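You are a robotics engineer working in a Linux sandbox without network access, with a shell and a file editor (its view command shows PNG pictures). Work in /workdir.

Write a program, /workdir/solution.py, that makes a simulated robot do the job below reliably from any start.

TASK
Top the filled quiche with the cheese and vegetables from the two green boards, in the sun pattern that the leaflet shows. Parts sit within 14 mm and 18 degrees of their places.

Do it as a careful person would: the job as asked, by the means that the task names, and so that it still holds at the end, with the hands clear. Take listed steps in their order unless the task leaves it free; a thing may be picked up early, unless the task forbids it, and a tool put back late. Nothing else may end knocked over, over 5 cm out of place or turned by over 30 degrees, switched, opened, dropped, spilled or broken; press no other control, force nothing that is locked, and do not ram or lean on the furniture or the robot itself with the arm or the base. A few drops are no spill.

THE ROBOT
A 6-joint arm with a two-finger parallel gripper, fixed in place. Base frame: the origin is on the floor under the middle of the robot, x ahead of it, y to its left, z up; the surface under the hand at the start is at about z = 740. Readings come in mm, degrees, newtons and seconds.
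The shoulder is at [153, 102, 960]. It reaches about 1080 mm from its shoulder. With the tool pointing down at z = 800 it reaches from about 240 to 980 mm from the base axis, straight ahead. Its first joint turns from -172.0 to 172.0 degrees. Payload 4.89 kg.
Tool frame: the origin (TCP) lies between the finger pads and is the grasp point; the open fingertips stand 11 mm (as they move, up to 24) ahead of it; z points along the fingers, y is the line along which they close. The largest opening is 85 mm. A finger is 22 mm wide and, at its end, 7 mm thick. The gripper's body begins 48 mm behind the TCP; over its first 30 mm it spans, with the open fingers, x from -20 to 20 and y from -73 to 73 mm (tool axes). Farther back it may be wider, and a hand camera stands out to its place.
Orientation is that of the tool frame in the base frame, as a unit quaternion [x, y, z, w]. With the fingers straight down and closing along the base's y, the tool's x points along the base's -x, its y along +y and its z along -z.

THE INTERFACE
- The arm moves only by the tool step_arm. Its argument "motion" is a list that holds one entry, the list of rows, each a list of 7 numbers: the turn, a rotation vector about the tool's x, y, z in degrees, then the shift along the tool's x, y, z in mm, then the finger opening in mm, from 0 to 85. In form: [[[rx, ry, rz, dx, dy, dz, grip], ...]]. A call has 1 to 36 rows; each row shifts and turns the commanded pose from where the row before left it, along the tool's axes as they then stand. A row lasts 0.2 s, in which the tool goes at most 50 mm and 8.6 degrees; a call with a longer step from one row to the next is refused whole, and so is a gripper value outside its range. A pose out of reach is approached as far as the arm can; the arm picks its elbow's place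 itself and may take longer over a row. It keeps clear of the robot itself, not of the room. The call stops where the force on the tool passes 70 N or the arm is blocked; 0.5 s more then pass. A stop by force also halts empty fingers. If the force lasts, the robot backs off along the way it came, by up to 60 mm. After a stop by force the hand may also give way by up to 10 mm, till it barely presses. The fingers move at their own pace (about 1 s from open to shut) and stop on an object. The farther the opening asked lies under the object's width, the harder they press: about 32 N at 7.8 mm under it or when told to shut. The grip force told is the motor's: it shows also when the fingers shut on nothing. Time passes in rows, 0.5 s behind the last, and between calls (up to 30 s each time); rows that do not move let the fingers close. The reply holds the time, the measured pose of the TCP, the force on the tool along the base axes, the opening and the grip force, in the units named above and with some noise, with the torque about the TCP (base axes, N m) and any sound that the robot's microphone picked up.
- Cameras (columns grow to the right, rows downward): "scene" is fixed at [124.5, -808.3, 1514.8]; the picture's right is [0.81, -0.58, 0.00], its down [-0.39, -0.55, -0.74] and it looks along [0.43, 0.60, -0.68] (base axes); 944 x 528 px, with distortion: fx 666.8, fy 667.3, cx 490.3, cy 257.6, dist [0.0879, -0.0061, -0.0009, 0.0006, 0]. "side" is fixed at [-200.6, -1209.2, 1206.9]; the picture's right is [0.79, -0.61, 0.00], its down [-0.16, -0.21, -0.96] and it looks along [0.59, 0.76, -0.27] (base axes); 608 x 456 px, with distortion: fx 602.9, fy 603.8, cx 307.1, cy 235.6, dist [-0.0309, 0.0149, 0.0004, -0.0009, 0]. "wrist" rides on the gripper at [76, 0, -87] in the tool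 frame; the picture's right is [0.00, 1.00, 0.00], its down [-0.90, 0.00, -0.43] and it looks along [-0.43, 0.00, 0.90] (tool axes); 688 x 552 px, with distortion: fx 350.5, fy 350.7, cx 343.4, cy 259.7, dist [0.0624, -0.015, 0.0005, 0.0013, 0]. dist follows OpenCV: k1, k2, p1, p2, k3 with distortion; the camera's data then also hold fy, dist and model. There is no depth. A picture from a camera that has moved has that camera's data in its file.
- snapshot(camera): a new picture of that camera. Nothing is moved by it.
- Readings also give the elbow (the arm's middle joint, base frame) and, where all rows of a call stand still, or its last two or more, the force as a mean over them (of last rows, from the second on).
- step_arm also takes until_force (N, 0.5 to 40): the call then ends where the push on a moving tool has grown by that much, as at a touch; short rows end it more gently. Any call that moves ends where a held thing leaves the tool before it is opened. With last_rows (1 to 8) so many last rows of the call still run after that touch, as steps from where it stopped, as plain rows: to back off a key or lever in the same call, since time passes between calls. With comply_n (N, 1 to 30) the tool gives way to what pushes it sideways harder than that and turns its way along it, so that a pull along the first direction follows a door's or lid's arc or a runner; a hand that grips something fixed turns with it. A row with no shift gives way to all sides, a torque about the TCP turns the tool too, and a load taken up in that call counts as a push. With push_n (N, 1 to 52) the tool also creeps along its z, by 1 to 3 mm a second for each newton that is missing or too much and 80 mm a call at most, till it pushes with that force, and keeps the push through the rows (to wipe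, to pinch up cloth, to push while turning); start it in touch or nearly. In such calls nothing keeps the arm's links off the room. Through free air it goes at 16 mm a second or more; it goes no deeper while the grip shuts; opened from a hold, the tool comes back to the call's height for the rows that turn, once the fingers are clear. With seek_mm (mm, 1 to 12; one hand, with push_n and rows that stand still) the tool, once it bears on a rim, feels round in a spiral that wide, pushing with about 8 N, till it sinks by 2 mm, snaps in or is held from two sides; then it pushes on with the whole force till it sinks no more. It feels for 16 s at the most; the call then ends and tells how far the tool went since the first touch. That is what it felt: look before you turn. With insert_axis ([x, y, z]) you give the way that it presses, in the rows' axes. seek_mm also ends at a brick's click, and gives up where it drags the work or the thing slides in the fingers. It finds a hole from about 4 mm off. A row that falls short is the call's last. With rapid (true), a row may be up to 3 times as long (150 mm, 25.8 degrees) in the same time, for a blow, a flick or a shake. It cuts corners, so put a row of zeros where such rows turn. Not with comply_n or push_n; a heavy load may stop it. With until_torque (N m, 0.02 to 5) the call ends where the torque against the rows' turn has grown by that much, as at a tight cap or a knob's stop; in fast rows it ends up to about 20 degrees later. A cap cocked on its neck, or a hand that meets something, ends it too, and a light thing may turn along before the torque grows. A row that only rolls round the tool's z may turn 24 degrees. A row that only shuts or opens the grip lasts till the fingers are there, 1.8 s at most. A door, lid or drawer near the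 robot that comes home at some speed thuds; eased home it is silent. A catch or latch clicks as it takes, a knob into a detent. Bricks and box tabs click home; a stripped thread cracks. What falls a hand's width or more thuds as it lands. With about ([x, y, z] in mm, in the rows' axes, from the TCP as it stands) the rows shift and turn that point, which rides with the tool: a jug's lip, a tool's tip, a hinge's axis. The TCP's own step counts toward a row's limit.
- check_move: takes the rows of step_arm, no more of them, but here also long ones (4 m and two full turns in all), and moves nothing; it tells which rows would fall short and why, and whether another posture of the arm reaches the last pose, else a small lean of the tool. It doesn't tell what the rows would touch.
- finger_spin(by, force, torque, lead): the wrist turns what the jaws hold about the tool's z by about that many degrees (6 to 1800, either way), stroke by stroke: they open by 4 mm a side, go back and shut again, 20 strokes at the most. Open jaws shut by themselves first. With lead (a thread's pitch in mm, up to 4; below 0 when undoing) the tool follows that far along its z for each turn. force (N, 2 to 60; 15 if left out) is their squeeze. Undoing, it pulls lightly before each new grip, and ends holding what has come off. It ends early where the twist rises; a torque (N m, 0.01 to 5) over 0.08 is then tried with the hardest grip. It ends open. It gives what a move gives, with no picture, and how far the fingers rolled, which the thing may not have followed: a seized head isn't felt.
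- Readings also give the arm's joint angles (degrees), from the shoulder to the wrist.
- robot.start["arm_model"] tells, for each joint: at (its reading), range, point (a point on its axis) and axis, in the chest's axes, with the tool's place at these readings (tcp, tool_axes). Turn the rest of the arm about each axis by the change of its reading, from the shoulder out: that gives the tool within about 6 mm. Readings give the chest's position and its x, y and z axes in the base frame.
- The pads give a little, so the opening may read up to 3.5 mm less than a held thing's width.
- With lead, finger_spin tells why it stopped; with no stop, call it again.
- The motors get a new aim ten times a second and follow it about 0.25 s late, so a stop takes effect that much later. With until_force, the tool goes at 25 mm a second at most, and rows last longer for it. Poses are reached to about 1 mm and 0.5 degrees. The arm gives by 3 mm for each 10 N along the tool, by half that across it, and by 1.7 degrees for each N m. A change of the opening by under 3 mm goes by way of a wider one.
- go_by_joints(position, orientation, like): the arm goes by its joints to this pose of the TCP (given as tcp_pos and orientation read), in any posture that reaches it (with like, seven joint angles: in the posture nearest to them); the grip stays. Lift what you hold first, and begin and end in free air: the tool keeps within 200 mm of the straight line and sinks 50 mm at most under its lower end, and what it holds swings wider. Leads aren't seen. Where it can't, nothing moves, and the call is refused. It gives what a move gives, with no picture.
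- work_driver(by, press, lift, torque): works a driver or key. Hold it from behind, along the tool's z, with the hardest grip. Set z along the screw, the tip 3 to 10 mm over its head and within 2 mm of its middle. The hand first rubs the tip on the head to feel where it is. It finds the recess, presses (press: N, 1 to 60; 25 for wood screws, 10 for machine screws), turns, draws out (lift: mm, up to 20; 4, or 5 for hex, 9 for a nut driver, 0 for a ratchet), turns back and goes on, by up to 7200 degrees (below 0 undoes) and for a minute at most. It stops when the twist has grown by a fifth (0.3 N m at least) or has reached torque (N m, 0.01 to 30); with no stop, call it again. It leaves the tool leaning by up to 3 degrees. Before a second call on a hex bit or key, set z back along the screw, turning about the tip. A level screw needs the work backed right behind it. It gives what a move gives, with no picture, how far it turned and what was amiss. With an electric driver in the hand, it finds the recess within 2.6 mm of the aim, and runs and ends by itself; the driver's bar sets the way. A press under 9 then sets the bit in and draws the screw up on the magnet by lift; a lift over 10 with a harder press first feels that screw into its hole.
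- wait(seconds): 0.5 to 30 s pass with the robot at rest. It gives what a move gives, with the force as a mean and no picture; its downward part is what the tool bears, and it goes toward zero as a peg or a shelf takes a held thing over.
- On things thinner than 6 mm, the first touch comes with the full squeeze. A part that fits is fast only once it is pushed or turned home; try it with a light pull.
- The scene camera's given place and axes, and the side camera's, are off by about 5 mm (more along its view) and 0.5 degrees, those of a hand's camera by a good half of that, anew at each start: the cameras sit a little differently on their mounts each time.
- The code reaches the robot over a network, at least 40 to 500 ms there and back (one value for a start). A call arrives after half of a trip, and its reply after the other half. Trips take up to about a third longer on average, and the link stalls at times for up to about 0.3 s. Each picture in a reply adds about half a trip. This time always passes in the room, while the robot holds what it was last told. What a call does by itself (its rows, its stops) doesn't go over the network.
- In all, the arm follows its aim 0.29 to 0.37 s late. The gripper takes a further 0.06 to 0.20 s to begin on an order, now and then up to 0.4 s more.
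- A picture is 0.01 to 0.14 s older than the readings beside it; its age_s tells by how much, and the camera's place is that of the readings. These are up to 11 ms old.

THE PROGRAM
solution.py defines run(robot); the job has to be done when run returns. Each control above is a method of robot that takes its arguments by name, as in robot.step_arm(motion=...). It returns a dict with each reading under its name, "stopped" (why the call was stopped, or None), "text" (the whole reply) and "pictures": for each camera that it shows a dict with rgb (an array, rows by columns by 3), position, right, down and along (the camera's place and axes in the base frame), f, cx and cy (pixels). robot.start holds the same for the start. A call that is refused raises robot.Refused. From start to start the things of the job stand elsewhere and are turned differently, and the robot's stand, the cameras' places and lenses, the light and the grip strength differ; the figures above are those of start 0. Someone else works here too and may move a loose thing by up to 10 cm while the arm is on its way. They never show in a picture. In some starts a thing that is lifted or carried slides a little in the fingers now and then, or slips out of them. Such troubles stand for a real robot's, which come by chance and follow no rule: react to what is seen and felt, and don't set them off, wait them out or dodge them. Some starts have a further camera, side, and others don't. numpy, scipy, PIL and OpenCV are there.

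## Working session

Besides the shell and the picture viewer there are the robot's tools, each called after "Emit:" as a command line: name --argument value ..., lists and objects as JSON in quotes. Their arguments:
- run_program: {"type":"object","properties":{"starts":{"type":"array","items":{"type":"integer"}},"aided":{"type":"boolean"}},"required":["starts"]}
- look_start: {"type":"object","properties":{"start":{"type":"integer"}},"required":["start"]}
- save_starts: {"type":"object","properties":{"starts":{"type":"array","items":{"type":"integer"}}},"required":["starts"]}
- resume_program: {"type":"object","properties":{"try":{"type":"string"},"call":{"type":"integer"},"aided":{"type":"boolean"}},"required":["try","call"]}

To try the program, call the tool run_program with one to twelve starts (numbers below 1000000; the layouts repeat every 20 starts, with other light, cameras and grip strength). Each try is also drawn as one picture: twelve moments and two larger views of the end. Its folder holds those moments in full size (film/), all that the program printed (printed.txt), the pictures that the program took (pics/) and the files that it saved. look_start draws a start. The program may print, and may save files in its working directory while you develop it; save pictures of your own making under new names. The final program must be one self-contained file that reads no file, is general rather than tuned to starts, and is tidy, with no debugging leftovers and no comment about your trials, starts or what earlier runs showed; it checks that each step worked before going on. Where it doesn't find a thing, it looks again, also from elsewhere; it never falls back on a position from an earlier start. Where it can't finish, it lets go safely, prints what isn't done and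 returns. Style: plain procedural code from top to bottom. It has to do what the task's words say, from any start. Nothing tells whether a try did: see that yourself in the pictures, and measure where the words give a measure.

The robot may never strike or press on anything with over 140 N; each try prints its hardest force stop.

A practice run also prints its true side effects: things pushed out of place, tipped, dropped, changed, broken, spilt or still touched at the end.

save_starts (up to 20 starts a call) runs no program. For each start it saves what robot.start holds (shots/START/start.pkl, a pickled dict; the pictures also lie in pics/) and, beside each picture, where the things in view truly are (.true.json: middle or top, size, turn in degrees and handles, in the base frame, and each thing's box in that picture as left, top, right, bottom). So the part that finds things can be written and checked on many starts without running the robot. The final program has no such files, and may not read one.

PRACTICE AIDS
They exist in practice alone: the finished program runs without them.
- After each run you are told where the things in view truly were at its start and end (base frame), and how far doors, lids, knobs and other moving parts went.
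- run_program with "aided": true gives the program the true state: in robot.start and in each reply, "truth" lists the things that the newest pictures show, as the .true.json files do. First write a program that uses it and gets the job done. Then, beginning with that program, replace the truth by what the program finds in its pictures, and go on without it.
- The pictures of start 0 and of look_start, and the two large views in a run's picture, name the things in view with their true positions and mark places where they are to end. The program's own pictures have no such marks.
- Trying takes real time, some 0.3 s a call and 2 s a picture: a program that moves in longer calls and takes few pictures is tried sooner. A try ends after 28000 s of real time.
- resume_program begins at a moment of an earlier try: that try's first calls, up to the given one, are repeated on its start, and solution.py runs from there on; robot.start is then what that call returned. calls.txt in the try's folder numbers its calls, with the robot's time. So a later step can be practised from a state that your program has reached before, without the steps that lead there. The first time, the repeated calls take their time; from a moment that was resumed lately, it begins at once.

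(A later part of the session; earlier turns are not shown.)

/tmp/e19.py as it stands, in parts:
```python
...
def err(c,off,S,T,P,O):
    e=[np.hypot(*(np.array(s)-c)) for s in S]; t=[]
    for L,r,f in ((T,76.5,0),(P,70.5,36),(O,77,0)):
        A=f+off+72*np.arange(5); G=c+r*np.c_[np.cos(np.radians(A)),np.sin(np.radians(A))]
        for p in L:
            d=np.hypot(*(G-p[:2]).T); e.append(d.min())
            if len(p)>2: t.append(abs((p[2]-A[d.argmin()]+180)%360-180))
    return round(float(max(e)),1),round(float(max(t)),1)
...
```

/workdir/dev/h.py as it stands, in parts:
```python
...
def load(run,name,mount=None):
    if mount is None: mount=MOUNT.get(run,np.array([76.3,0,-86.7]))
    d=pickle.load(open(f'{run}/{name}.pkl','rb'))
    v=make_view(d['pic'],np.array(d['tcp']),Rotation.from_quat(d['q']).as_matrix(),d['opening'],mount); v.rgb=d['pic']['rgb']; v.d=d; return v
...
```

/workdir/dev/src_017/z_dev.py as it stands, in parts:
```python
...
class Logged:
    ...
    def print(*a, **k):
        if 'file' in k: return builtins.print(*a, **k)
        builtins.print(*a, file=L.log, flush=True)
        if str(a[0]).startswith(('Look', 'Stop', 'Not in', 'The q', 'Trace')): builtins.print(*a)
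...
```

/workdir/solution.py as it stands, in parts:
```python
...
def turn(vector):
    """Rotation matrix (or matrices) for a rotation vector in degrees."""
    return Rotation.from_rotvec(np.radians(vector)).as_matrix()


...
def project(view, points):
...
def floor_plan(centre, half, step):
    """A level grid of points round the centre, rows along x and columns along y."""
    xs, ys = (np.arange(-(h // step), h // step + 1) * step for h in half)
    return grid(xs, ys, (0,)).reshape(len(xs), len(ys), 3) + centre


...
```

View /workdir/v/plan019.png

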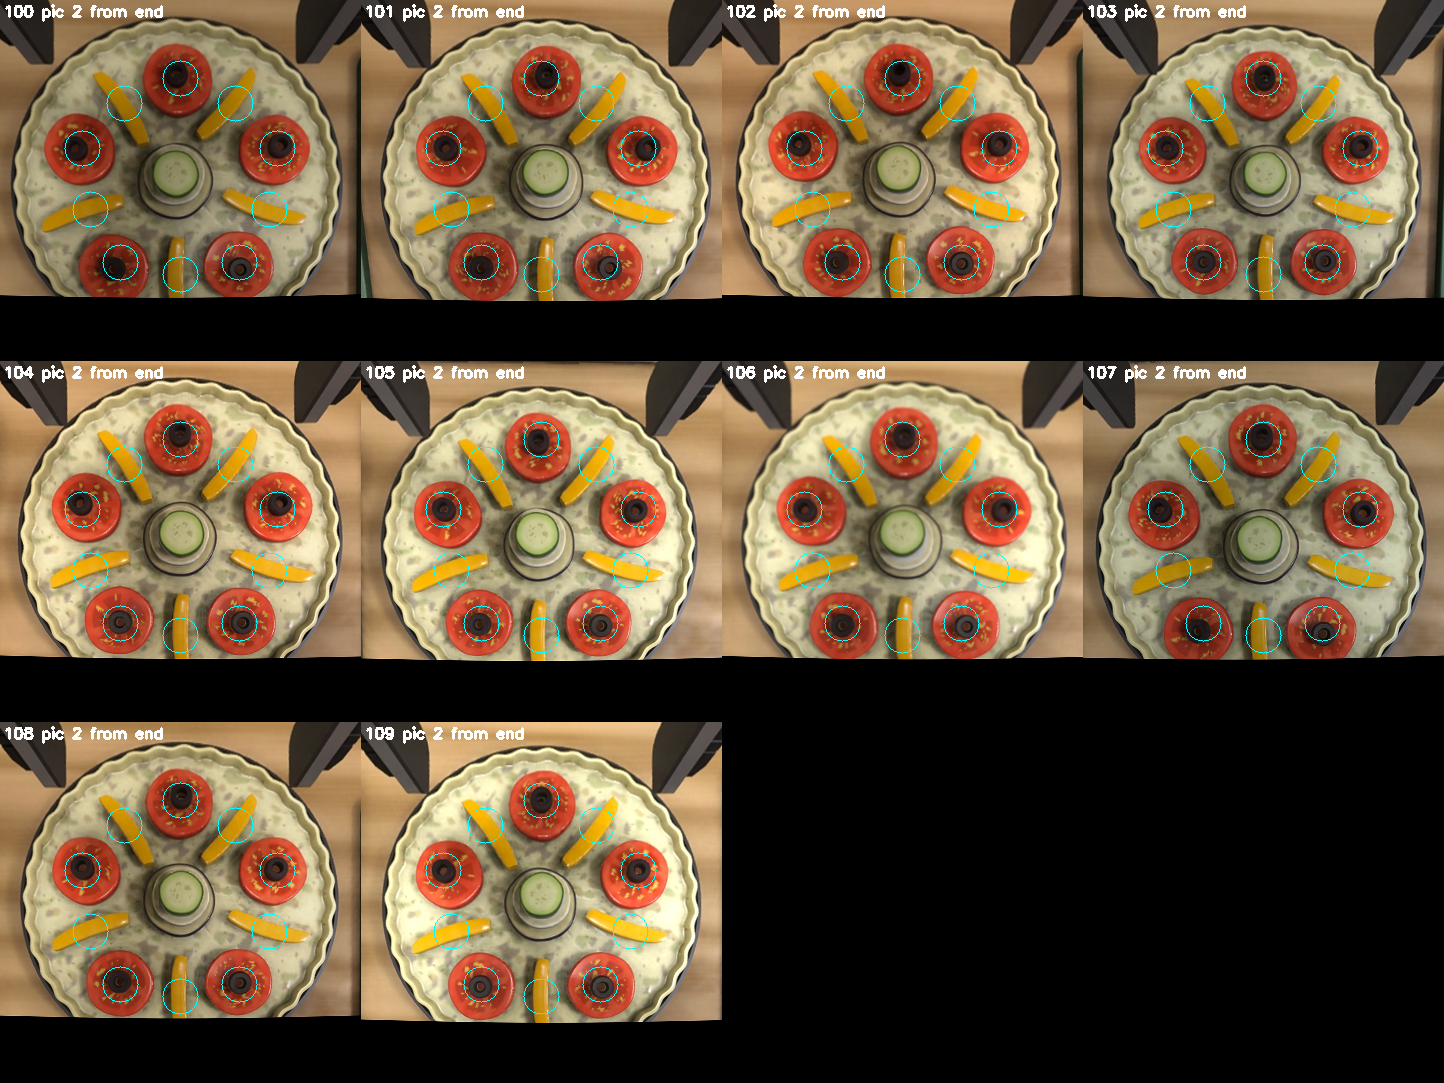

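View /workdir/runs/019_start108/film.png

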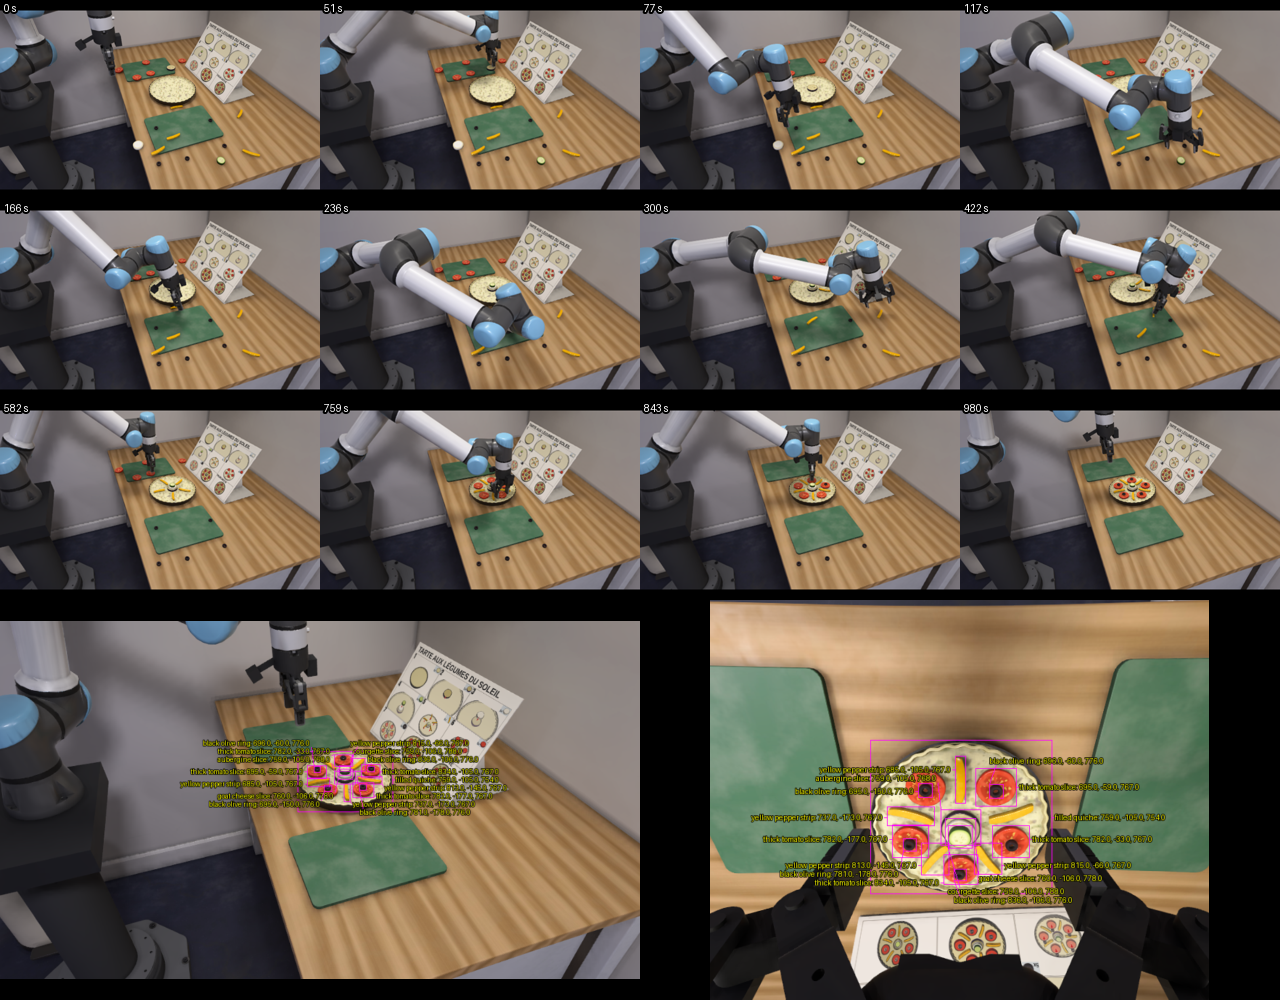

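Emit:
run_program --starts '[110,111,112,113,114,115,116,117,118,119]' --aided false

```text
start 110: the program ran to its end; ended at 689 s after 463 calls; force stops 0; side effects: none; picture: runs/020_start110/film.png
truly, at the start (base frame, mm): filled quiche middle [626.0, 0.0, 754.0], turned -90.0 degrees; aubergine slice middle [436.0, 61.0, 745.0], turned -96.0 degrees; goat cheese slice middle [712.0, -173.0, 754.0], turned 40.0 degrees; courgette slice middle [857.0, -294.0, 745.0], turned 114.0 degrees; thick tomato slice middle [497.0, 338.0, 753.0], turned -71.0 degrees; yellow pepper strip middle [421.0, -307.0, 744.0], turned -75.0 degrees; black olive ring middle [649.0, -355.0, 753.0], turned 79.0 degrees; thick tomato slice middle [450.0, -53.0, 744.0], turned -37.0 degrees; yellow pepper strip middle [518.0, -204.0, 753.0], turned 80.0 degrees; black olive ring middle [631.0, -400.0, 744.0], turned 148.0 degrees; thick tomato slice middle [617.0, 383.0, 750.0], turned -143.0 degrees; yellow pepper strip middle [808.0, -124.0, 744.0], turned 105.0 degrees; black olive ring middle [797.0, 30.0, 744.0], turned -83.0 degrees; thick tomato slice middle [516.0, 203.0, 753.0], turned -159.0 degrees; yellow pepper strip middle [436.0, -161.0, 749.0], turned 134.0 degrees; black olive ring middle [621.0, -512.0, 744.0], turned 109.0 degrees
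truly, at the end (base frame, mm): filled quiche middle [626.0, 0.0, 754.0], turned -90.0 degrees; aubergine slice middle [624.0, 1.0, 768.0], turned -95.0 degrees; goat cheese slice middle [625.0, 2.0, 778.0], turned 55.0 degrees; courgette slice middle [625.0, 1.0, 788.0], turned 129.0 degrees; thick tomato slice middle [700.0, -1.0, 767.0], turned -101.0 degrees; yellow pepper strip middle [679.0, -39.0, 767.0], turned -38.0 degrees; black olive ring middle [562.0, -45.0, 776.0], turned 100.0 degrees; thick tomato slice middle [562.0, 45.0, 767.0], turned -13.0 degrees; yellow pepper strip middle [603.0, 70.0, 767.0], turned 109.0 degrees; black olive ring middle [648.0, -73.0, 776.0], turned -171.0 degrees; thick tomato slice middle [649.0, 72.0, 767.0], turned -154.0 degrees; yellow pepper strip middle [551.0, 0.0, 767.0], turned -180.0 degrees; black olive ring middle [648.0, 73.0, 776.0], turned -78.0 degrees; thick tomato slice middle [650.0, -71.0, 767.0], turned 85.0 degrees; yellow pepper strip middle [602.0, -69.0, 767.0], turned -108.0 degrees; black olive ring middle [702.0, 0.0, 776.0], turned -163.0 degrees
The quiche is topped.

start 111: the program ran to its end; ended at 696 s after 469 calls; force stops 0; side effects: none; picture: runs/020_start111/film.png
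truly, at the start (base frame, mm): filled quiche middle [676.0, -150.0, 754.0], turned -90.0 degrees; aubergine slice middle [789.0, 81.0, 754.0], turned 37.0 degrees; goat cheese slice middle [849.0, -116.0, 745.0], turned -9.0 degrees; courgette slice middle [546.0, -375.0, 754.0], turned 151.0 degrees; thick tomato slice middle [522.0, 148.0, 753.0], turned 163.0 degrees; yellow pepper strip middle [854.0, -399.0, 744.0], turned 68.0 degrees; black olive ring middle [568.0, -439.0, 753.0], turned 151.0 degrees; thick tomato slice middle [492.0, -36.0, 744.0], turned -168.0 degrees; yellow pepper strip middle [619.0, -498.0, 753.0], turned -116.0 degrees; black olive ring middle [507.0, -526.0, 749.0], turned -31.0 degrees; thick tomato slice middle [814.0, 342.0, 744.0], turned -72.0 degrees; yellow pepper strip middle [513.0, -441.0, 753.0], turned 36.0 degrees; black olive ring middle [564.0, -559.0, 744.0], turned 8.0 degrees; thick tomato slice middle [559.0, 52.0, 753.0], turned -71.0 degrees; yellow pepper strip middle [501.0, -208.0, 744.0], turned 54.0 degrees; black olive ring middle [615.0, -309.0, 749.0], turned 24.0 degrees
truly, at the end (base frame, mm): filled quiche middle [676.0, -150.0, 754.0], turned -90.0 degrees; aubergine slice middle [675.0, -149.0, 768.0], turned 7.0 degrees; goat cheese slice middle [675.0, -151.0, 778.0], turned -24.0 degrees; courgette slice middle [675.0, -151.0, 788.0], turned 166.0 degrees; thick tomato slice middle [699.0, -222.0, 767.0], turned 61.0 degrees; yellow pepper strip middle [653.0, -80.0, 767.0], turned 109.0 degrees; black olive ring middle [612.0, -196.0, 776.0], turned 156.0 degrees; thick tomato slice middle [612.0, -104.0, 767.0], turned -174.0 degrees; yellow pepper strip middle [654.0, -213.0, 767.0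], turned -109.0 degrees; black olive ring middle [699.0, -76.0, 776.0], turned -72.0 degrees; thick tomato slice middle [612.0, -197.0, 767.0], turned -51.0 degrees; yellow pepper strip middle [732.0, -110.0, 767.0], turned 34.0 degrees; black olive ring middle [752.0, -150.0, 776.0], turned 43.0 degrees; thick tomato slice middle [700.0, -78.0, 767.0], turned 16.0 degrees; yellow pepper strip middle [603.0, -150.0, 767.0], turned -179.0 degrees; black olive ring middle [698.0, -222.0, 776.0], turned -75.0 degrees
Looking again, because the fingers missed the olive.
The quiche is topped.

start 112: the program ran to its end; ended at 729 s after 455 calls; force stops 0; side effects: none; picture: runs/020_start112/film.png
truly, at the start (base frame, mm): filled quiche middle [711.0, -5.0, 754.0], turned 1.0 degrees; aubergine slice middle [863.0, 501.0, 745.0], turned 124.0 degrees; goat cheese slice middle [871.0, -214.0, 750.0], turned -20.0 degrees; courgette slice middle [646.0, -381.0, 752.0], turned -121.0 degrees; thick tomato slice middle [698.0, 176.0, 753.0], turned 122.0 degrees; yellow pepper strip middle [744.0, -194.0, 753.0], turned -98.0 degrees; black olive ring middle [823.0, -488.0, 744.0], turned 136.0 degrees; thick tomato slice middle [701.0, 331.0, 753.0], turned -40.0 degrees; yellow pepper strip middle [809.0, -281.0, 753.0], turned -109.0 degrees; black olive ring middle [532.0, -110.0, 744.0], turned -25.0 degrees; thick tomato slice middle [971.0, 407.0, 744.0], turned 154.0 degrees; yellow pepper strip middle [519.0, -3.0, 744.0], turned 65.0 degrees; black olive ring middle [682.0, -499.0, 744.0], turned -93.0 degrees; thick tomato slice middle [664.0, 456.0, 744.0], turned -152.0 degrees; yellow pepper strip middle [735.0, -313.0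, 753.0], turned 19.0 degrees; black olive ring middle [912.0, -411.0, 744.0], turned 168.0 degrees
truly, at the end (base frame, mm): filled quiche middle [711.0, -5.0, 754.0], turned 1.0 degrees; aubergine slice middle [710.0, -4.0, 768.0], turned 79.0 degrees; goat cheese slice middle [710.0, -5.0, 778.0], turned -35.0 degrees; courgette slice middle [709.0, -3.0, 788.0], turned -36.0 degrees; thick tomato slice middle [787.0, -4.0, 767.0], turned 106.0 degrees; yellow pepper strip middle [765.0, -45.0, 767.0], turned -39.0 degrees; black olive ring middle [788.0, -5.0, 776.0], turned 165.0 degrees; thick tomato slice middle [734.0, 67.0, 767.0], turned -27.0 degrees; yellow pepper strip middle [689.0, 65.0, 767.0], turned 109.0 degrees; black olive ring middle [734.0, 68.0, 776.0], turned 4.0 degrees; thick tomato slice middle [733.0, -77.0, 767.0], turned 67.0 degrees; yellow pepper strip middle [638.0, -5.0, 767.0], turned -179.0 degrees; black olive ring middle [647.0, -48.0, 776.0], turned -75.0 degrees; thick tomato slice middle [647.0, -50.0, 767.0], turned -161.0 degrees; yellow pepper strip middle [690.0, -69.0, 767.0], turned -110.0 degrees; black olive ring middle [647.0, 40.0, 776.0], turned -157.0 degrees
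The quiche is topped.

start 113: the program ran to its end; ended at 753 s after 481 calls; force stops 0; side effects: none; picture: runs/020_start113/film.png
truly, at the start (base frame, mm): filled quiche middle [772.0, 16.0, 754.0], turned -90.0 degrees; aubergine slice middle [840.0, 240.0, 754.0], turned -84.0 degrees; goat cheese slice middle [868.0, -445.0, 745.0], turned -81.0 degrees; courgette slice middle [623.0, -386.0, 750.0], turned -144.0 degrees; thick tomato slice middle [736.0, 393.0, 750.0], turned 133.0 degrees; yellow pepper strip middle [657.0, -217.0, 753.0], turned -59.0 degrees; black olive ring middle [653.0, -301.0, 753.0], turned -99.0 degrees; thick tomato slice middle [655.0, 391.0, 750.0], turned 168.0 degrees; yellow pepper strip middle [968.0, -300.0, 744.0], turned -124.0 degrees; black olive ring middle [842.0, -325.0, 753.0], turned -70.0 degrees; thick tomato slice middle [913.0, 221.0, 752.0], turned -4.0 degrees; yellow pepper strip middle [760.0, -246.0, 753.0], turned -67.0 degrees; black olive ring middle [595.0, -94.0, 744.0], turned 119.0 degrees; thick tomato slice middle [744.0, 253.0, 753.0], turned 50.0 degrees; yellow pepper strip middle [919.0, -243.0, 751.0], turned 177.0 degrees; black olive ring middle [856.0, -265.0, 753.0], turned -30.0 degrees
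truly, at the end (base frame, mm): filled quiche middle [772.0, 16.0, 754.0], turned -90.0 degrees; aubergine slice middle [772.0, 16.0, 768.0], turned -99.0 degrees; goat cheese slice middle [773.0, 16.0, 778.0], turned -65.0 degrees; courgette slice middle [772.0, 17.0, 788.0], turned -62.0 degrees; thick tomato slice middle [795.0, 87.0, 767.0], turned 116.0 degrees; yellow pepper strip middle [826.0, -24.0, 767.0], turned -39.0 degrees; black olive ring middle [795.0, 89.0, 776.0], turned -58.0 degrees; thick tomato slice middle [794.0, -55.0, 767.0], turned 7.0 degrees; yellow pepper strip middle [749.0, 85.0, 767.0], turned 109.0 degrees; black olive ring middle [709.0, -29.0, 776.0], turned -47.0 degrees; thick tomato slice middle [707.0, 61.0, 767.0], turned -19.0 degrees; yellow pepper strip middle [826.0, 55.0, 767.0], turned 34.0 degrees; black olive ring middle [794.0, -58.0, 776.0], turned 127.0 degrees; thick tomato slice middle [709.0, -30.0, 767.0], turned 71.0 degrees; yellow pepper strip middle [696.0, 16.0, 767.0], turned 179.0 degrees; black olive ring middle [709.0, 61.0, 776.0], turned -5.0 degrees
The quiche is topped.

start 114: the program ran to its end; ended at 861 s after 552 calls; force stops 0; side effects: none; picture: runs/020_start114/film.png
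truly, at the start (base frame, mm): filled quiche middle [767.0, -33.0, 754.0], turned -89.0 degrees; aubergine slice middle [976.0, 225.0, 745.0], turned 55.0 degrees; goat cheese slice middle [581.0, -213.0, 745.0], turned 51.0 degrees; courgette slice middle [734.0, -210.0, 752.0], turned -6.0 degrees; thick tomato slice middle [585.0, 299.0, 753.0], turned 178.0 degrees; yellow pepper strip middle [870.0, -472.0, 744.0], turned 179.0 degrees; black olive ring middle [592.0, -142.0, 744.0], turned -31.0 degrees; thick tomato slice middle [826.0, 147.0, 753.0], turned 24.0 degrees; yellow pepper strip middle [593.0, -36.0, 744.0], turned -53.0 degrees; black olive ring middle [621.0, -535.0, 744.0], turned 51.0 degrees; thick tomato slice middle [697.0, 166.0, 753.0], turned 133.0 degrees; yellow pepper strip middle [636.0, -459.0, 745.0], turned -173.0 degrees; black olive ring middle [650.0, -253.0, 753.0], turned -54.0 degrees; thick tomato slice middle [657.0, 339.0, 751.0], turned -92.0 degrees; yellow pepper strip middle [587.0, -365.0, 749.0], turned -148.0 degrees; black olive ring middle [647.0, -291.0, 753.0], turned 47.0 degrees
truly, at the end (base frame, mm): filled quiche middle [767.0, -33.0, 754.0], turned -89.0 degrees; aubergine slice middle [764.0, -32.0, 768.0], turned 40.0 degrees; goat cheese slice middle [767.0, -33.0, 778.0], turned 66.0 degrees; courgette slice middle [767.0, -34.0, 788.0], turned -101.0 degrees; thick tomato slice middle [706.0, -78.0, 767.0], turned -141.0 degrees; yellow pepper strip middle [745.0, -103.0, 767.0], turned -107.0 degrees; black olive ring middle [788.0, 40.0, 776.0], turned 2.0 degrees; thick tomato slice middle [790.0, -105.0, 767.0], turned -18.0 degrees; yellow pepper strip middle [822.0, -73.0, 767.0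], turned -38.0 degrees; black olive ring middle [790.0, -107.0, 776.0], turned 96.0 degrees; thick tomato slice middle [789.0, 39.0, 767.0], turned 159.0 degrees; yellow pepper strip middle [821.0, 5.0, 767.0], turned 34.0 degrees; black olive ring middle [704.0, 12.0, 776.0], turned -19.0 degrees; thick tomato slice middle [843.0, -34.0, 767.0], turned -178.0 degrees; yellow pepper strip middle [745.0, 36.0, 767.0], turned 109.0 degrees; black olive ring middle [704.0, -80.0, 776.0], turned 59.0 degrees
The quiche is topped.

start 115: the program ran to its end; ended at 903 s after 531 calls; force stops 0; side effects: none; picture: runs/020_start115/film.png
truly, at the start (base frame, mm): filled quiche middle [776.0, 50.0, 754.0], turned -90.0 degrees; aubergine slice middle [923.0, 234.0, 751.0], turned -103.0 degrees; goat cheese slice middle [712.0, -147.0, 754.0], turned -53.0 degrees; courgette slice middle [752.0, -434.0, 745.0], turned 24.0 degrees; thick tomato slice middle [760.0, 431.0, 752.0], turned -28.0 degrees; yellow pepper strip middle [1035.0, -214.0, 744.0], turned 129.0 degrees; black olive ring middle [588.0, -2.0, 744.0], turned -176.0 degrees; thick tomato slice middle [780.0, 225.0, 753.0], turned 6.0 degrees; yellow pepper strip middle [926.0, -265.0, 745.0], turned -95.0 degrees; black olive ring middle [590.0, 40.0, 744.0], turned 141.0 degrees; thick tomato slice middle [676.0, 522.0, 744.0], turned 64.0 degrees; yellow pepper strip middle [961.0, -196.0, 744.0], turned -9.0 degrees; black olive ring middle [678.0, -214.0, 753.0], turned -170.0 degrees; thick tomato slice middle [991.0, 474.0, 744.0], turned 142.0 degrees; yellow pepper strip middle [849.0, -278.0, 753.0], turned 64.0 degrees; black olive ring middle [814.0, -431.0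, 744.0], turned -120.0 degrees
truly, at the end (base frame, mm): filled quiche middle [776.0, 50.0, 754.0], turned -90.0 degrees; aubergine slice middle [776.0, 51.0, 768.0], turned -103.0 degrees; goat cheese slice middle [777.0, 51.0, 778.0], turned -23.0 degrees; courgette slice middle [776.0, 50.0, 788.0], turned 65.0 degrees; thick tomato slice middle [713.0, 4.0, 767.0], turned -83.0 degrees; yellow pepper strip middle [754.0, -17.0, 767.0], turned -107.0 degrees; black olive ring middle [713.0, 5.0, 776.0], turned -173.0 degrees; thick tomato slice middle [713.0, 96.0, 767.0], turned -30.0 degrees; yellow pepper strip middle [830.0, 90.0, 767.0], turned 34.0 degrees; black olive ring middle [798.0, 124.0, 776.0], turned 143.0 degrees; thick tomato slice middle [851.0, 50.0, 767.0], turned 34.0 degrees; yellow pepper strip middle [830.0, 12.0, 767.0], turned -38.0 degrees; black olive ring middle [713.0, 95.0, 776.0], turned -146.0 degrees; thick tomato slice middle [800.0, 124.0, 767.0], turned -26.0 degrees; yellow pepper strip middle [702.0, 50.0, 767.0], turned -179.0 degrees; black olive ring middle [852.0, 49.0, 776.0], turned -80.0 degrees
The quiche is topped.

start 116: the program ran to its end; ended at 735 s after 483 calls; force stops 0; side effects: none; picture: runs/020_start116/film.png
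truly, at the start (base frame, mm): filled quiche middle [667.0, -47.0, 754.0], turned -84.0 degrees; aubergine slice middle [680.0, 418.0, 745.0], turned -1.0 degrees; goat cheese slice middle [486.0, -359.0, 750.0], turned 95.0 degrees; courgette slice middle [946.0, -354.0, 745.0], turned -5.0 degrees; thick tomato slice middle [916.0, 469.0, 744.0], turned -89.0 degrees; yellow pepper strip middle [474.0, -198.0, 744.0], turned -85.0 degrees; black olive ring middle [558.0, -434.0, 749.0], turned 179.0 degrees; thick tomato slice middle [485.0, 153.0, 750.0], turned 178.0 degrees; yellow pepper strip middle [774.0, -255.0, 753.0], turned -51.0 degrees; black olive ring middle [745.0, -480.0, 744.0], turned -162.0 degrees; thick tomato slice middle [557.0, 193.0, 753.0], turned 109.0 degrees; yellow pepper strip middle [489.0, -93.0, 744.0], turned 86.0 degrees; black olive ring middle [846.0, -136.0, 744.0], turned -71.0 degrees; thick tomato slice middle [484.0, 36.0, 744.0], turned 101.0 degrees; yellow pepper strip middle [831.0, -540.0, 744.0], turned 65.0 degrees; black olive ring middle [715.0, -249.0, 753.0], turned -164.0 degrees
truly, at the end (base frame, mm): filled quiche middle [667.0, -47.0, 754.0], turned -84.0 degrees; aubergine slice middle [666.0, -48.0, 768.0], turned -45.0 degrees; goat cheese slice middle [667.0, -47.0, 778.0], turned 81.0 degrees; courgette slice middle [666.0, -47.0, 788.0], turned 10.0 degrees; thick tomato slice middle [741.0, -48.0, 767.0], turned -119.0 degrees; yellow pepper strip middle [723.0, -7.0, 767.0], turned 34.0 degrees; black olive ring middle [691.0, 25.0, 776.0], turned -42.0 degrees; thick tomato slice middle [691.0, 26.0, 767.0], turned -153.0 degrees; yellow pepper strip middle [721.0, -88.0, 767.0], turned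 -39.0 degrees; black olive ring middle [603.0, -2.0, 776.0], turned -140.0 degrees; thick tomato slice middle [689.0, -119.0, 767.0], turned 67.0 degrees; yellow pepper strip middle [594.0, -47.0, 767.0], turned -179.0 degrees; black olive ring middle [743.0, -46.0, 776.0], turned -67.0 degrees; thick tomato slice middle [603.0, 0.0, 767.0], turned 80.0 degrees; yellow pepper strip middle [645.0, 21.0, 767.0], turned 109.0 degrees; black olive ring middle [604.0, -92.0, 776.0], turned -158.0 degrees
The quiche is topped.

start 117: the program ran to its end; ended at 730 s after 498 calls; force stops 0; side effects: none; picture: runs/020_start117/film.png
truly, at the start (base frame, mm): filled quiche middle [678.0, -58.0, 754.0], turned -91.0 degrees; aubergine slice middle [801.0, 442.0, 745.0], turned -126.0 degrees; goat cheese slice middle [772.0, -273.0, 754.0], turned 78.0 degrees; courgette slice middle [785.0, -332.0, 754.0], turned 35.0 degrees; thick tomato slice middle [508.0, 59.0, 744.0], turned -176.0 degrees; yellow pepper strip middle [476.0, -15.0, 744.0], turned 94.0 degrees; black olive ring middle [565.0, -417.0, 753.0], turned 179.0 degrees; thick tomato slice middle [493.0, 191.0, 751.0], turned -9.0 degrees; yellow pepper strip middle [580.0, -216.0, 753.0], turned 9.0 degrees; black olive ring middle [616.0, -417.0, 753.0], turned 65.0 degrees; thick tomato slice middle [873.0, 185.0, 744.0], turned -93.0 degrees; yellow pepper strip middle [873.0, -353.0, 744.0], turned -70.0 degrees; black olive ring middle [886.0, -230.0, 744.0], turned 109.0 degrees; thick tomato slice middle [791.0, 133.0, 753.0], turned -58.0 degrees; yellow pepper strip middle [501.0, -120.0, 744.0], turned -35.0 degrees; black olive ring middle [661.0, -478.0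, 744.0], turned 24.0 degrees
truly, at the end (base frame, mm): filled quiche middle [678.0, -58.0, 754.0], turned -91.0 degrees; aubergine slice middle [676.0, -55.0, 768.0], turned -156.0 degrees; goat cheese slice middle [680.0, -59.0, 778.0], turned 154.0 degrees; courgette slice middle [678.0, -56.0, 788.0], turned 49.0 degrees; thick tomato slice middle [614.0, -12.0, 767.0], turned 163.0 degrees; yellow pepper strip middle [606.0, -59.0, 767.0], turned -179.0 degrees; black olive ring middle [614.0, -12.0, 776.0], turned -150.0 degrees; thick tomato slice middle [753.0, -58.0, 767.0], turned 3.0 degrees; yellow pepper strip middle [733.0, -98.0, 767.0], turned -39.0 degrees; black olive ring middle [701.0, -132.0, 776.0], turned 82.0 degrees; thick tomato slice middle [702.0, -131.0, 767.0], turned -166.0 degrees; yellow pepper strip middle [658.0, -122.0, 767.0], turned -109.0 degrees; black olive ring middle [755.0, -58.0, 776.0], turned 119.0 degrees; thick tomato slice middle [614.0, -104.0, 767.0], turned -7.0 degrees; yellow pepper strip middle [733.0, -16.0, 767.0], turned 34.0 degrees; black olive ring middle [700.0, 14.0, 776.0], turned 59.0 degrees
Looking again, because the move ended early (stopped in row 2: the held thing left the tool; the commanded pose is now the measured one).
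The quiche is topped.

start 118: the program ran to its end; ended at 1062 s after 551 calls; force stops 0; side effects: none; picture: runs/020_start118/film.png
truly, at the start (base frame, mm): filled quiche middle [776.0, -50.0, 754.0], turned -90.0 degrees; aubergine slice middle [811.0, 161.0, 754.0], turned -149.0 degrees; goat cheese slice middle [736.0, -318.0, 754.0], turned 170.0 degrees; courgette slice middle [701.0, -211.0, 752.0], turned 17.0 degrees; thick tomato slice middle [604.0, 26.0, 744.0], turned -7.0 degrees; yellow pepper strip middle [593.0, -102.0, 744.0], turned 153.0 degrees; black olive ring middle [615.0, -468.0, 744.0], turned -175.0 degrees; thick tomato slice middle [693.0, 153.0, 753.0], turned 40.0 degrees; yellow pepper strip middle [587.0, -290.0, 750.0], turned 177.0 degrees; black olive ring middle [595.0, -342.0, 749.0], turned -85.0 degrees; thick tomato slice middle [952.0, 441.0, 744.0], turned 112.0 degrees; yellow pepper strip middle [761.0, -555.0, 744.0], turned -89.0 degrees; black olive ring middle [882.0, -323.0, 753.0], turned 32.0 degrees; thick tomato slice middle [703.0, 271.0, 753.0], turned -87.0 degrees; yellow pepper strip middle [770.0, -464.0, 745.0], turned 28.0 degrees; black olive ring middle [834.0, -209.0, 749.0], turned -27.0 degrees
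truly, at the end (base frame, mm): filled quiche middle [776.0, -50.0, 754.0], turned -90.0 degrees; aubergine slice middle [776.0, -51.0, 768.0], turned -164.0 degrees; goat cheese slice middle [778.0, -51.0, 778.0], turned -176.0 degrees; courgette slice middle [777.0, -51.0, 788.0], turned -79.0 degrees; thick tomato slice middle [711.0, -97.0, 767.0], turned 14.0 degrees; yellow pepper strip middle [704.0, -49.0, 767.0], turned -179.0 degrees; black olive ring middle [713.0, -5.0, 776.0], turned -129.0 degrees; thick tomato slice middle [712.0, -3.0, 767.0], turned -10.0 degrees; yellow pepper strip middle [755.0, -119.0, 767.0], turned -107.0 degrees; black olive ring middle [852.0, -51.0, 776.0], turned -120.0 degrees; thick tomato slice middle [798.0, -123.0, 767.0], turned 25.0 degrees; yellow pepper strip middle [831.0, -90.0, 767.0], turned -37.0 degrees; black olive ring middle [799.0, -126.0, 776.0], turned 34.0 degrees; thick tomato slice middle [801.0, 22.0, 767.0], turned -90.0 degrees; yellow pepper strip middle [832.0, -11.0, 767.0], turned 34.0 degrees; black olive ring middle [800.0, 23.0, 776.0], turned -137.0 degrees
The quiche is topped.

start 119: the program ran to its end; ended at 790 s after 481 calls; force stops 0; side effects: none; picture: runs/020_start119/film.png
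truly, at the start (base frame, mm): filled quiche middle [750.0, -84.0, 754.0], turned -92.0 degrees; aubergine slice middle [855.0, 187.0, 754.0], turned -50.0 degrees; goat cheese slice middle [712.0, -583.0, 745.0], turned 107.0 degrees; courgette slice middle [825.0, -336.0, 754.0], turned 150.0 degrees; thick tomato slice middle [622.0, 222.0, 753.0], turned -89.0 degrees; yellow pepper strip middle [664.0, -428.0, 753.0], turned 49.0 degrees; black olive ring middle [608.0, -276.0, 753.0], turned -178.0 degrees; thick tomato slice middle [571.0, 13.0, 744.0], turned 153.0 degrees; yellow pepper strip middle [600.0, -324.0, 753.0], turned -14.0 degrees; black olive ring middle [572.0, -73.0, 744.0], turned -168.0 degrees; thick tomato slice middle [722.0, 282.0, 752.0], turned -14.0 degrees; yellow pepper strip middle [908.0, -480.0, 744.0], turned 98.0 degrees; black olive ring middle [566.0, -429.0, 753.0], turned 88.0 degrees; thick tomato slice middle [628.0, 140.0, 753.0], turned -41.0 degrees; yellow pepper strip middle [829.0, -285.0, 753.0], turned -174.0 degrees; black olive ring middle [692.0, -254.0, 749.0], turned 6.0 degrees
truly, at the end (base frame, mm): filled quiche middle [750.0, -84.0, 754.0], turned -92.0 degrees; aubergine slice middle [751.0, -84.0, 768.0], turned -65.0 degrees; goat cheese slice middle [750.0, -85.0, 778.0], turned 137.0 degrees; courgette slice middle [751.0, -84.0, 788.0], turned 164.0 degrees; thick tomato slice middle [774.0, -13.0, 767.0], turned -77.0 degrees; yellow pepper strip middle [729.0, -16.0, 767.0], turned 109.0 degrees; black olive ring middle [826.0, -85.0, 776.0], turned -149.0 degrees; thick tomato slice middle [685.0, -130.0, 767.0], turned -155.0 degrees; yellow pepper strip middle [804.0, -124.0, 767.0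], turned -39.0 degrees; black olive ring middle [684.0, -130.0, 776.0], turned -174.0 degrees; thick tomato slice middle [826.0, -85.0, 767.0], turned -89.0 degrees; yellow pepper strip middle [727.0, -155.0, 767.0], turned -106.0 degrees; black olive ring middle [774.0, -11.0, 776.0], turned 115.0 degrees; thick tomato slice middle [686.0, -38.0, 767.0], turned -92.0 degrees; yellow pepper strip middle [677.0, -85.0, 767.0], turned -180.0 degrees; black olive ring middle [685.0, -37.0, 776.0], turned -132.0 degrees
The quiche is topped.
```

```bash
cd /workdir; md5sum solution.py runs/020_start11*/solution.py | cut -d' ' -f1 | sort | uniq -c; python dev/ends.py 020
cat > /tmp/e20.py <<'E'
import sys; sys.path.insert(0,'/tmp')
from e19 import err, np
D={
110:((626,0),-90,[(624,1),(625,2),(625,1)],[(700,-1),(562,45),(649,72),(650,-71)],[(679,-39,-38),(603,70,109),(551,0,-180),(602,-69,-108)],[(562,-45),(648,-73),(648,73),(702,0)]),
111:((676,-150),-90,[(675,-149),(675,-151),(675,-151)],[(699,-222),(612,-104),(612,-197),(700,-78)],[(653,-80,109),(654,-213,-109),(732,-110,34),(603,-150,-179)],[(612,-196),(699,-76),(752,-150),(698,-222)]),
112:((711,-5),1,[(710,-4),(710,-5),(709,-3)],[(787,-4),(734,67),(733,-77),(647,-50)],[(765,-45,-39),(689,65,109),(638,-5,-179),(690,-69,-110)],[(788,-5),(734,68),(647,-48),(647,40)]),
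113:((772,16),-90,[(772,16),(773,16),(772,17)],[(795,87),(794,-55),(707,61),(709,-30)],[(826,-24,-39),(749,85,109),(826,55,34),(696,16,179)],[(795,89),(709,-29),(794,-58),(709,61)]),
114:((767,-33),-89,[(764,-32),(767,-33),(767,-34)],[(706,-78),(790,-105),(789,39),(843,-34)],[(745,-103,-107),(822,-73,-38),(821,5,34),(745,36,109)],[(788,40),(790,-107),(704,12),(704,-80)]),
115:((776,50),-90,[(776,51),(777,51),(776,50)],[(713,4),(713,96),(851,50),(800,124)],[(754,-17,-107),(830,90,34),(830,12,-38),(702,50,-179)],[(713,5),(798,124),(713,95),(852,49)]),
116:((667,-47),-84,[(666,-48),(667,-47),(666,-47)],[(741,-48),(691,26),(689,-119),(603,0)],[(723,-7,34),(721,-88,-39),(594,-47,-179),(645,21,109)],[(691,25),(603,-2),(743,-46),(604,-92)]),
117:((678,-58),-91,[(676,-55),(680,-59),(678,-56)],[(614,-12),(753,-58),(702,-131),(614,-104)],[(606,-59,-179),(733,-98,-39),(658,-122,-109),(733,-16,34)],[(614,-12),(701,-132),(755,-58),(700,14)]),
118:((776,-50),-90,[(776,-51),(778,-51),(777,-51)],[(711,-97),(712,-3),(798,-123),(801,22)],[(704,-49,-179),(755,-119,-107),(831,-90,-37),(832,-11,34)],[(713,-5),(852,-51),(799,-126),(800,23)]),
119:((750,-84),-92,[(751,-84),(750,-85),(751,-84)],[(774,-13),(685,-130),(826,-85),(686,-38)],[(729,-16,109),(804,-124,-39),(727,-155,-106),(677,-85,-180)],[(826,-85),(684,-130),(774,-11),(685,-37)]),
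}
for k,(c,y,*r) in D.items(): print(k,'squared to robot',err(np.array(c),0,*r),'tied to dish',err(np.array(c),y+90,*r))
E
python /tmp/e20.py; grep -c . runs/0{19,20}_*/printed.txt | grep -v ':1$'
```

```text
     11 45dbe52e46d95a0fcbe2f78e14dd8334
110 squared to robot (4.7, 2.0) tied to dish (4.7, 2.0)
111 squared to robot (4.1, 2.0) tied to dish (4.1, 2.0)
112 squared to robot (3.4, 3.0) tied to dish (28.2, 22.0)
113 squared to robot (5.5, 3.0) tied to dish (5.5, 3.0)
114 squared to robot (4.6, 2.0) tied to dish (5.0, 3.0)
115 squared to robot (4.6, 2.0) tied to dish (4.6, 2.0)
116 squared to robot (3.1, 3.0) tied to dish (9.4, 9.0)
117 squared to robot (3.6, 3.0) tied to dish (4.0, 2.0)
118 squared to robot (3.7, 2.0) tied to dish (3.7, 2.0)
119 squared to robot (4.1, 3.0) tied to dish (4.9, 4.0)
runs/019_start101/printed.txt:2
runs/019_start106/printed.txt:2
runs/019_start108/printed.txt:3
runs/020_start111/printed.txt:2
runs/020_start117/printed.txt:2
```

View /workdir/v/plan020.png

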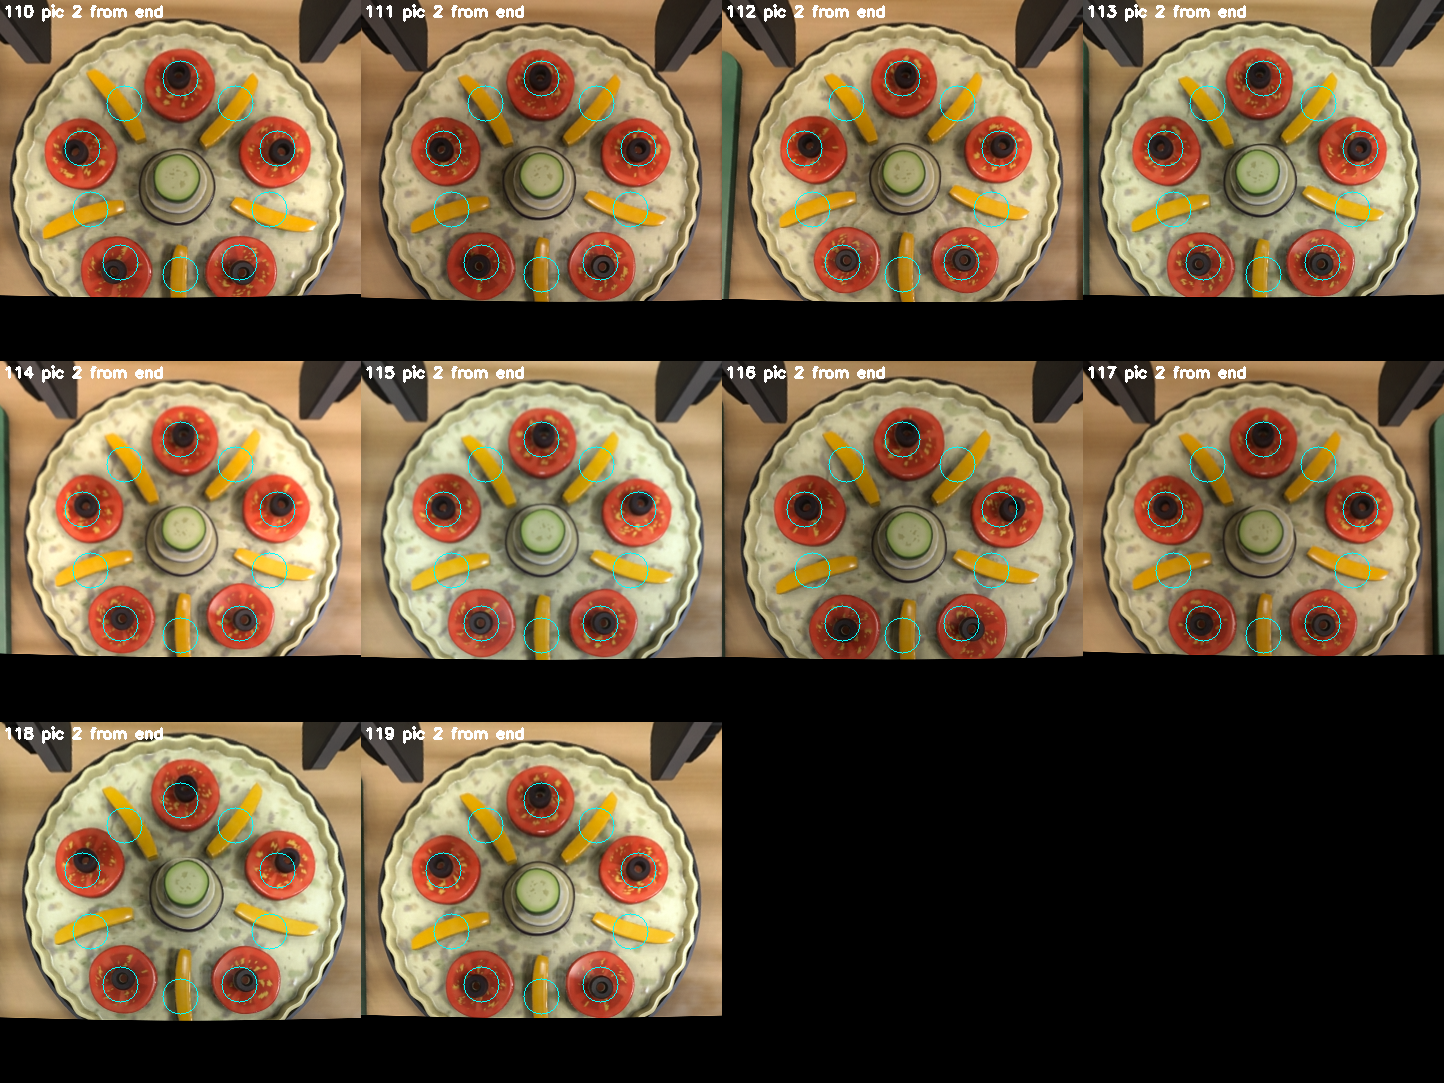

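```bash
cd /workdir; cat > dev/t38.py <<'E'
import sys; sys.path.insert(0,'/workdir/dev')
from h import *
def tex(d,yaw):
    n=int(d.split('start')[1])%20
    t=[x for x in json.load(open(glob.glob(f'/workdir/shots/{n}/pics/*scene*.true.json')[0]))['things'] if 'quiche' in x['name']][0]
    f=sorted(glob.glob(d+'/pics/*_wrist.json'),key=lambda f:int(os.path.basename(f).split('_')[0]))[2]
    j=json.load(open(f))
    v=Record(p=np.array(j['position']),R=np.array([j[k] for k in ('right','down','along')]).T,focal=np.array([j.get('f',j.get('fx')),j['fy']]),centre=np.array([j['cx'],j['cy']]),lens=j['dist'])
    g=floor_plan(np.zeros(3),(55,55),1.)@turn(yaw*Z).T+np.r_[t['centre'][:2],762]
    im=np.log(cv2.remap(cv2.imread(f[:-4]+'png',0),project(v,g).astype(np.float32),None,cv2.INTER_LINEAR).astype(np.float32)+5)
    return np.clip(cv2.GaussianBlur(im,(0,0),1.2)-cv2.GaussianBlur(im,(0,0),6),-.15,.15),t['yaw']
ref,_=tex('/workdir/runs/020_start111',0)
for d in sorted(glob.glob('/workdir/runs/020_start*')):
    s={a:cv2.matchTemplate(tex(d,a)[0],ref[10:-10,10:-10],cv2.TM_CCOEFF_NORMED).max() for a in list(range(-9,10))+[89,90,91,92,-88,-89,-90,-91,180]}
    b=max(s,key=s.get); print(d[-3:],'reported',tex(d,0)[1],'filling best turn',b,round(float(s[b]),2),'at about 90:',round(float(max(v for a,v in s.items() if abs(a)>80)),2))
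E
python dev/t38.py; md5sum solution.py; grep -n "open(\|import " solution.py
```

```text
110 reported -90.0 filling best turn 0 0.75 at about 90: 0.17
111 reported -90.0 filling best turn 0 1.0 at about 90: 0.15
112 reported 1.0 filling best turn 91 0.74 at about 90: 0.74
113 reported -90.0 filling best turn 0 0.97 at about 90: 0.15
114 reported -89.0 filling best turn 0 0.89 at about 90: 0.12
115 reported -90.0 filling best turn 0 0.92 at about 90: 0.14
116 reported -84.0 filling best turn 6 0.8 at about 90: 0.14
117 reported -91.0 filling best turn -1 0.87 at about 90: 0.17
118 reported -90.0 filling best turn 0 0.79 at about 90: 0.13
119 reported -92.0 filling best turn -2 0.95 at about 90: 0.13
45dbe52e46d95a0fcbe2f78e14dd8334  solution.py
2:from types import SimpleNamespace as Record
4:import cv2
5:import numpy as np
6:from scipy import ndimage
7:from scipy.spatial.transform import Rotation
```

```bash
cd /workdir; cat dev/leaf.py | head -40; ls -la v | head -60; ls runs/002_start18 runs/003_start0 runs/007_start12 runs/007_start12/pics 2>/dev/null | head -80
```

```text
import sys; sys.path.insert(0,'dev')
from lib0 import *
d=pickle.load(open('runs/003_start0/above.pkl','rb'));c=d['pic']
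K=np.array([[c['f'],0,c['cx']],[0,c['fy'],c['cy']],[0,0,1]])
im=c['rgb'][:,:,::-1]
und=cv2.undistort(im,K,np.array(c['dist']))
# plane
yaw=np.radians(4); t=np.radians(33.5)
def rect(yaw,t):
    ex=np.array([np.sin(yaw),-np.cos(yaw),0]); h=np.array([np.cos(yaw),np.sin(yaw),0]); up=h*np.sin(t)+np.array([0,0,np.cos(t)])
    o=np.array([826,-290,742.])
    g=np.mgrid[0:1000,0:1400][::-1]/8.
    P=o+(g[0][...,None]-160)*ex+(115-g[1][...,None])*up-c['position']
    X=np.stack([P@c['right'],P@c['down'],P@c['along']],-1).reshape(-1,3)
    uv=cv2.projectPoints(X,np.zeros(3),np.zeros(3),K,np.array(c['dist']))[0].reshape(1000,1400,2).astype(np.float32)
    return cv2.remap(im,uv[...,0],uv[...,1],cv2.INTER_CUBIC)
r=rect(yaw,t)
g=r.astype(int)
red=((g[...,2]>1.8*g[...,1])&(g[...,2]>60)).astype(np.uint8)
from scipy import ndimage as ni
red=ni.binary_fill_holes(red)
L,n=ni.label(red)
cv2.imwrite("v/r.png",r);dark=(g[...,0]<0.62*cv2.GaussianBlur(cv2.dilate(r[...,0],np.ones((101,101))),(0,0),20))
L2,n2=ni.label(ni.binary_opening(ni.binary_fill_holes(ni.binary_opening(g[...,0]<75,iterations=2)),iterations=20))
best=None
for i in range(1,n2+1):
    m=(L2==i).astype(np.uint8)
    if m.sum()>50000:
        e=cv2.fitEllipse(max(cv2.findContours(m,0,1)[0],key=len)); print('dish',e)
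        if abs(e[1][0]-e[1][1])<40 and 300<e[0][0]<1100: best=e
C=np.array(best[0]); sc=250/np.mean(best[1])
for nm,mask in [('tom',red),('pep',ni.binary_opening((g[...,2]>1.15*g[...,1])&(g[...,1]>2.0*g[...,0])&(g[...,2]<1.6*g[...,1]),iterations=2))]:
    L,n=ni.label(mask)
    for i in range(1,n+1):
        yy,xx=np.nonzero(L==i)
        if len(yy)<1000: continue
        p=np.c_[xx-C[0],C[1]-yy]*sc; m=p.mean(0)
        if np.hypot(*m)>120: continue
        w,v=np.linalg.eigh(np.cov(p.T)); u=m/np.hypot(*m)
        print(nm,np.hypot(*m).round(1),np.degrees(np.arctan2(m[1],m[0])).round(1),'size',(4*np.sqrt(w)).round(1),'axis',np.degrees(np.arctan2(v[1,1],v[0,1])).round(1)%180,(p@u).min().round(1),(p@u).max().round(1))
total 24740
drwxr-xr-x 2 agent agent    4096 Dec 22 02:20 .
drwxr-xr-x 9 agent agent    4096 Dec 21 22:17 ..
-rw-r--r-- 1 agent agent 1368439 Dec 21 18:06 a.png
-rw-r--r-- 1 agent agent 1246542 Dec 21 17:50 b.png
-rw-r--r-- 1 agent agent 2052442 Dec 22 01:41 ends019.png
-rw-r--r-- 1 agent agent 1193884 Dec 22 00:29 m.png
-rw-r--r-- 1 agent agent 1103829 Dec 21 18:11 m1.png
-rw-r--r-- 1 agent agent 1996991 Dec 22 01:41 plan019.png
-rw-r--r-- 1 agent agent 1991347 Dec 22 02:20 plan020.png
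-rw-r--r-- 1 agent agent 1158387 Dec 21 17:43 r.png
-rw-r--r-- 1 agent agent 2722117 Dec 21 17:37 sc0.png
-rw-r--r-- 1 agent agent 2593306 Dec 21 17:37 sc12.png
-rw-r--r-- 1 agent agent 2663268 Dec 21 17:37 sc16.png
-rw-r--r-- 1 agent agent 2593707 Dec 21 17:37 sc4.png
-rw-r--r-- 1 agent agent 2608290 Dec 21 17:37 sc8.png
runs/002_start18:
pics

runs/003_start0:
above.pkl
above.png
all.pkl
all.png
all2.pkl
all2.png
calls.txt
film.png
final.pkl
final.png
open0.pkl
open0.png
open10.pkl
open10.png
open20.pkl
open20.png
open30.pkl
open30.png
open40.pkl
open40.png
open50.pkl
open50.png
open60.pkl
open60.png
open70.pkl
open70.png
open85.pkl
open85.png
printed.txt
s4.pkl
s4.png
s5.pkl
s5.png
s6.pkl
s6.png
s7.pkl
s7.png
solution.py

runs/007_start12:
pics

runs/007_start12/pics:
000_scene.png
```

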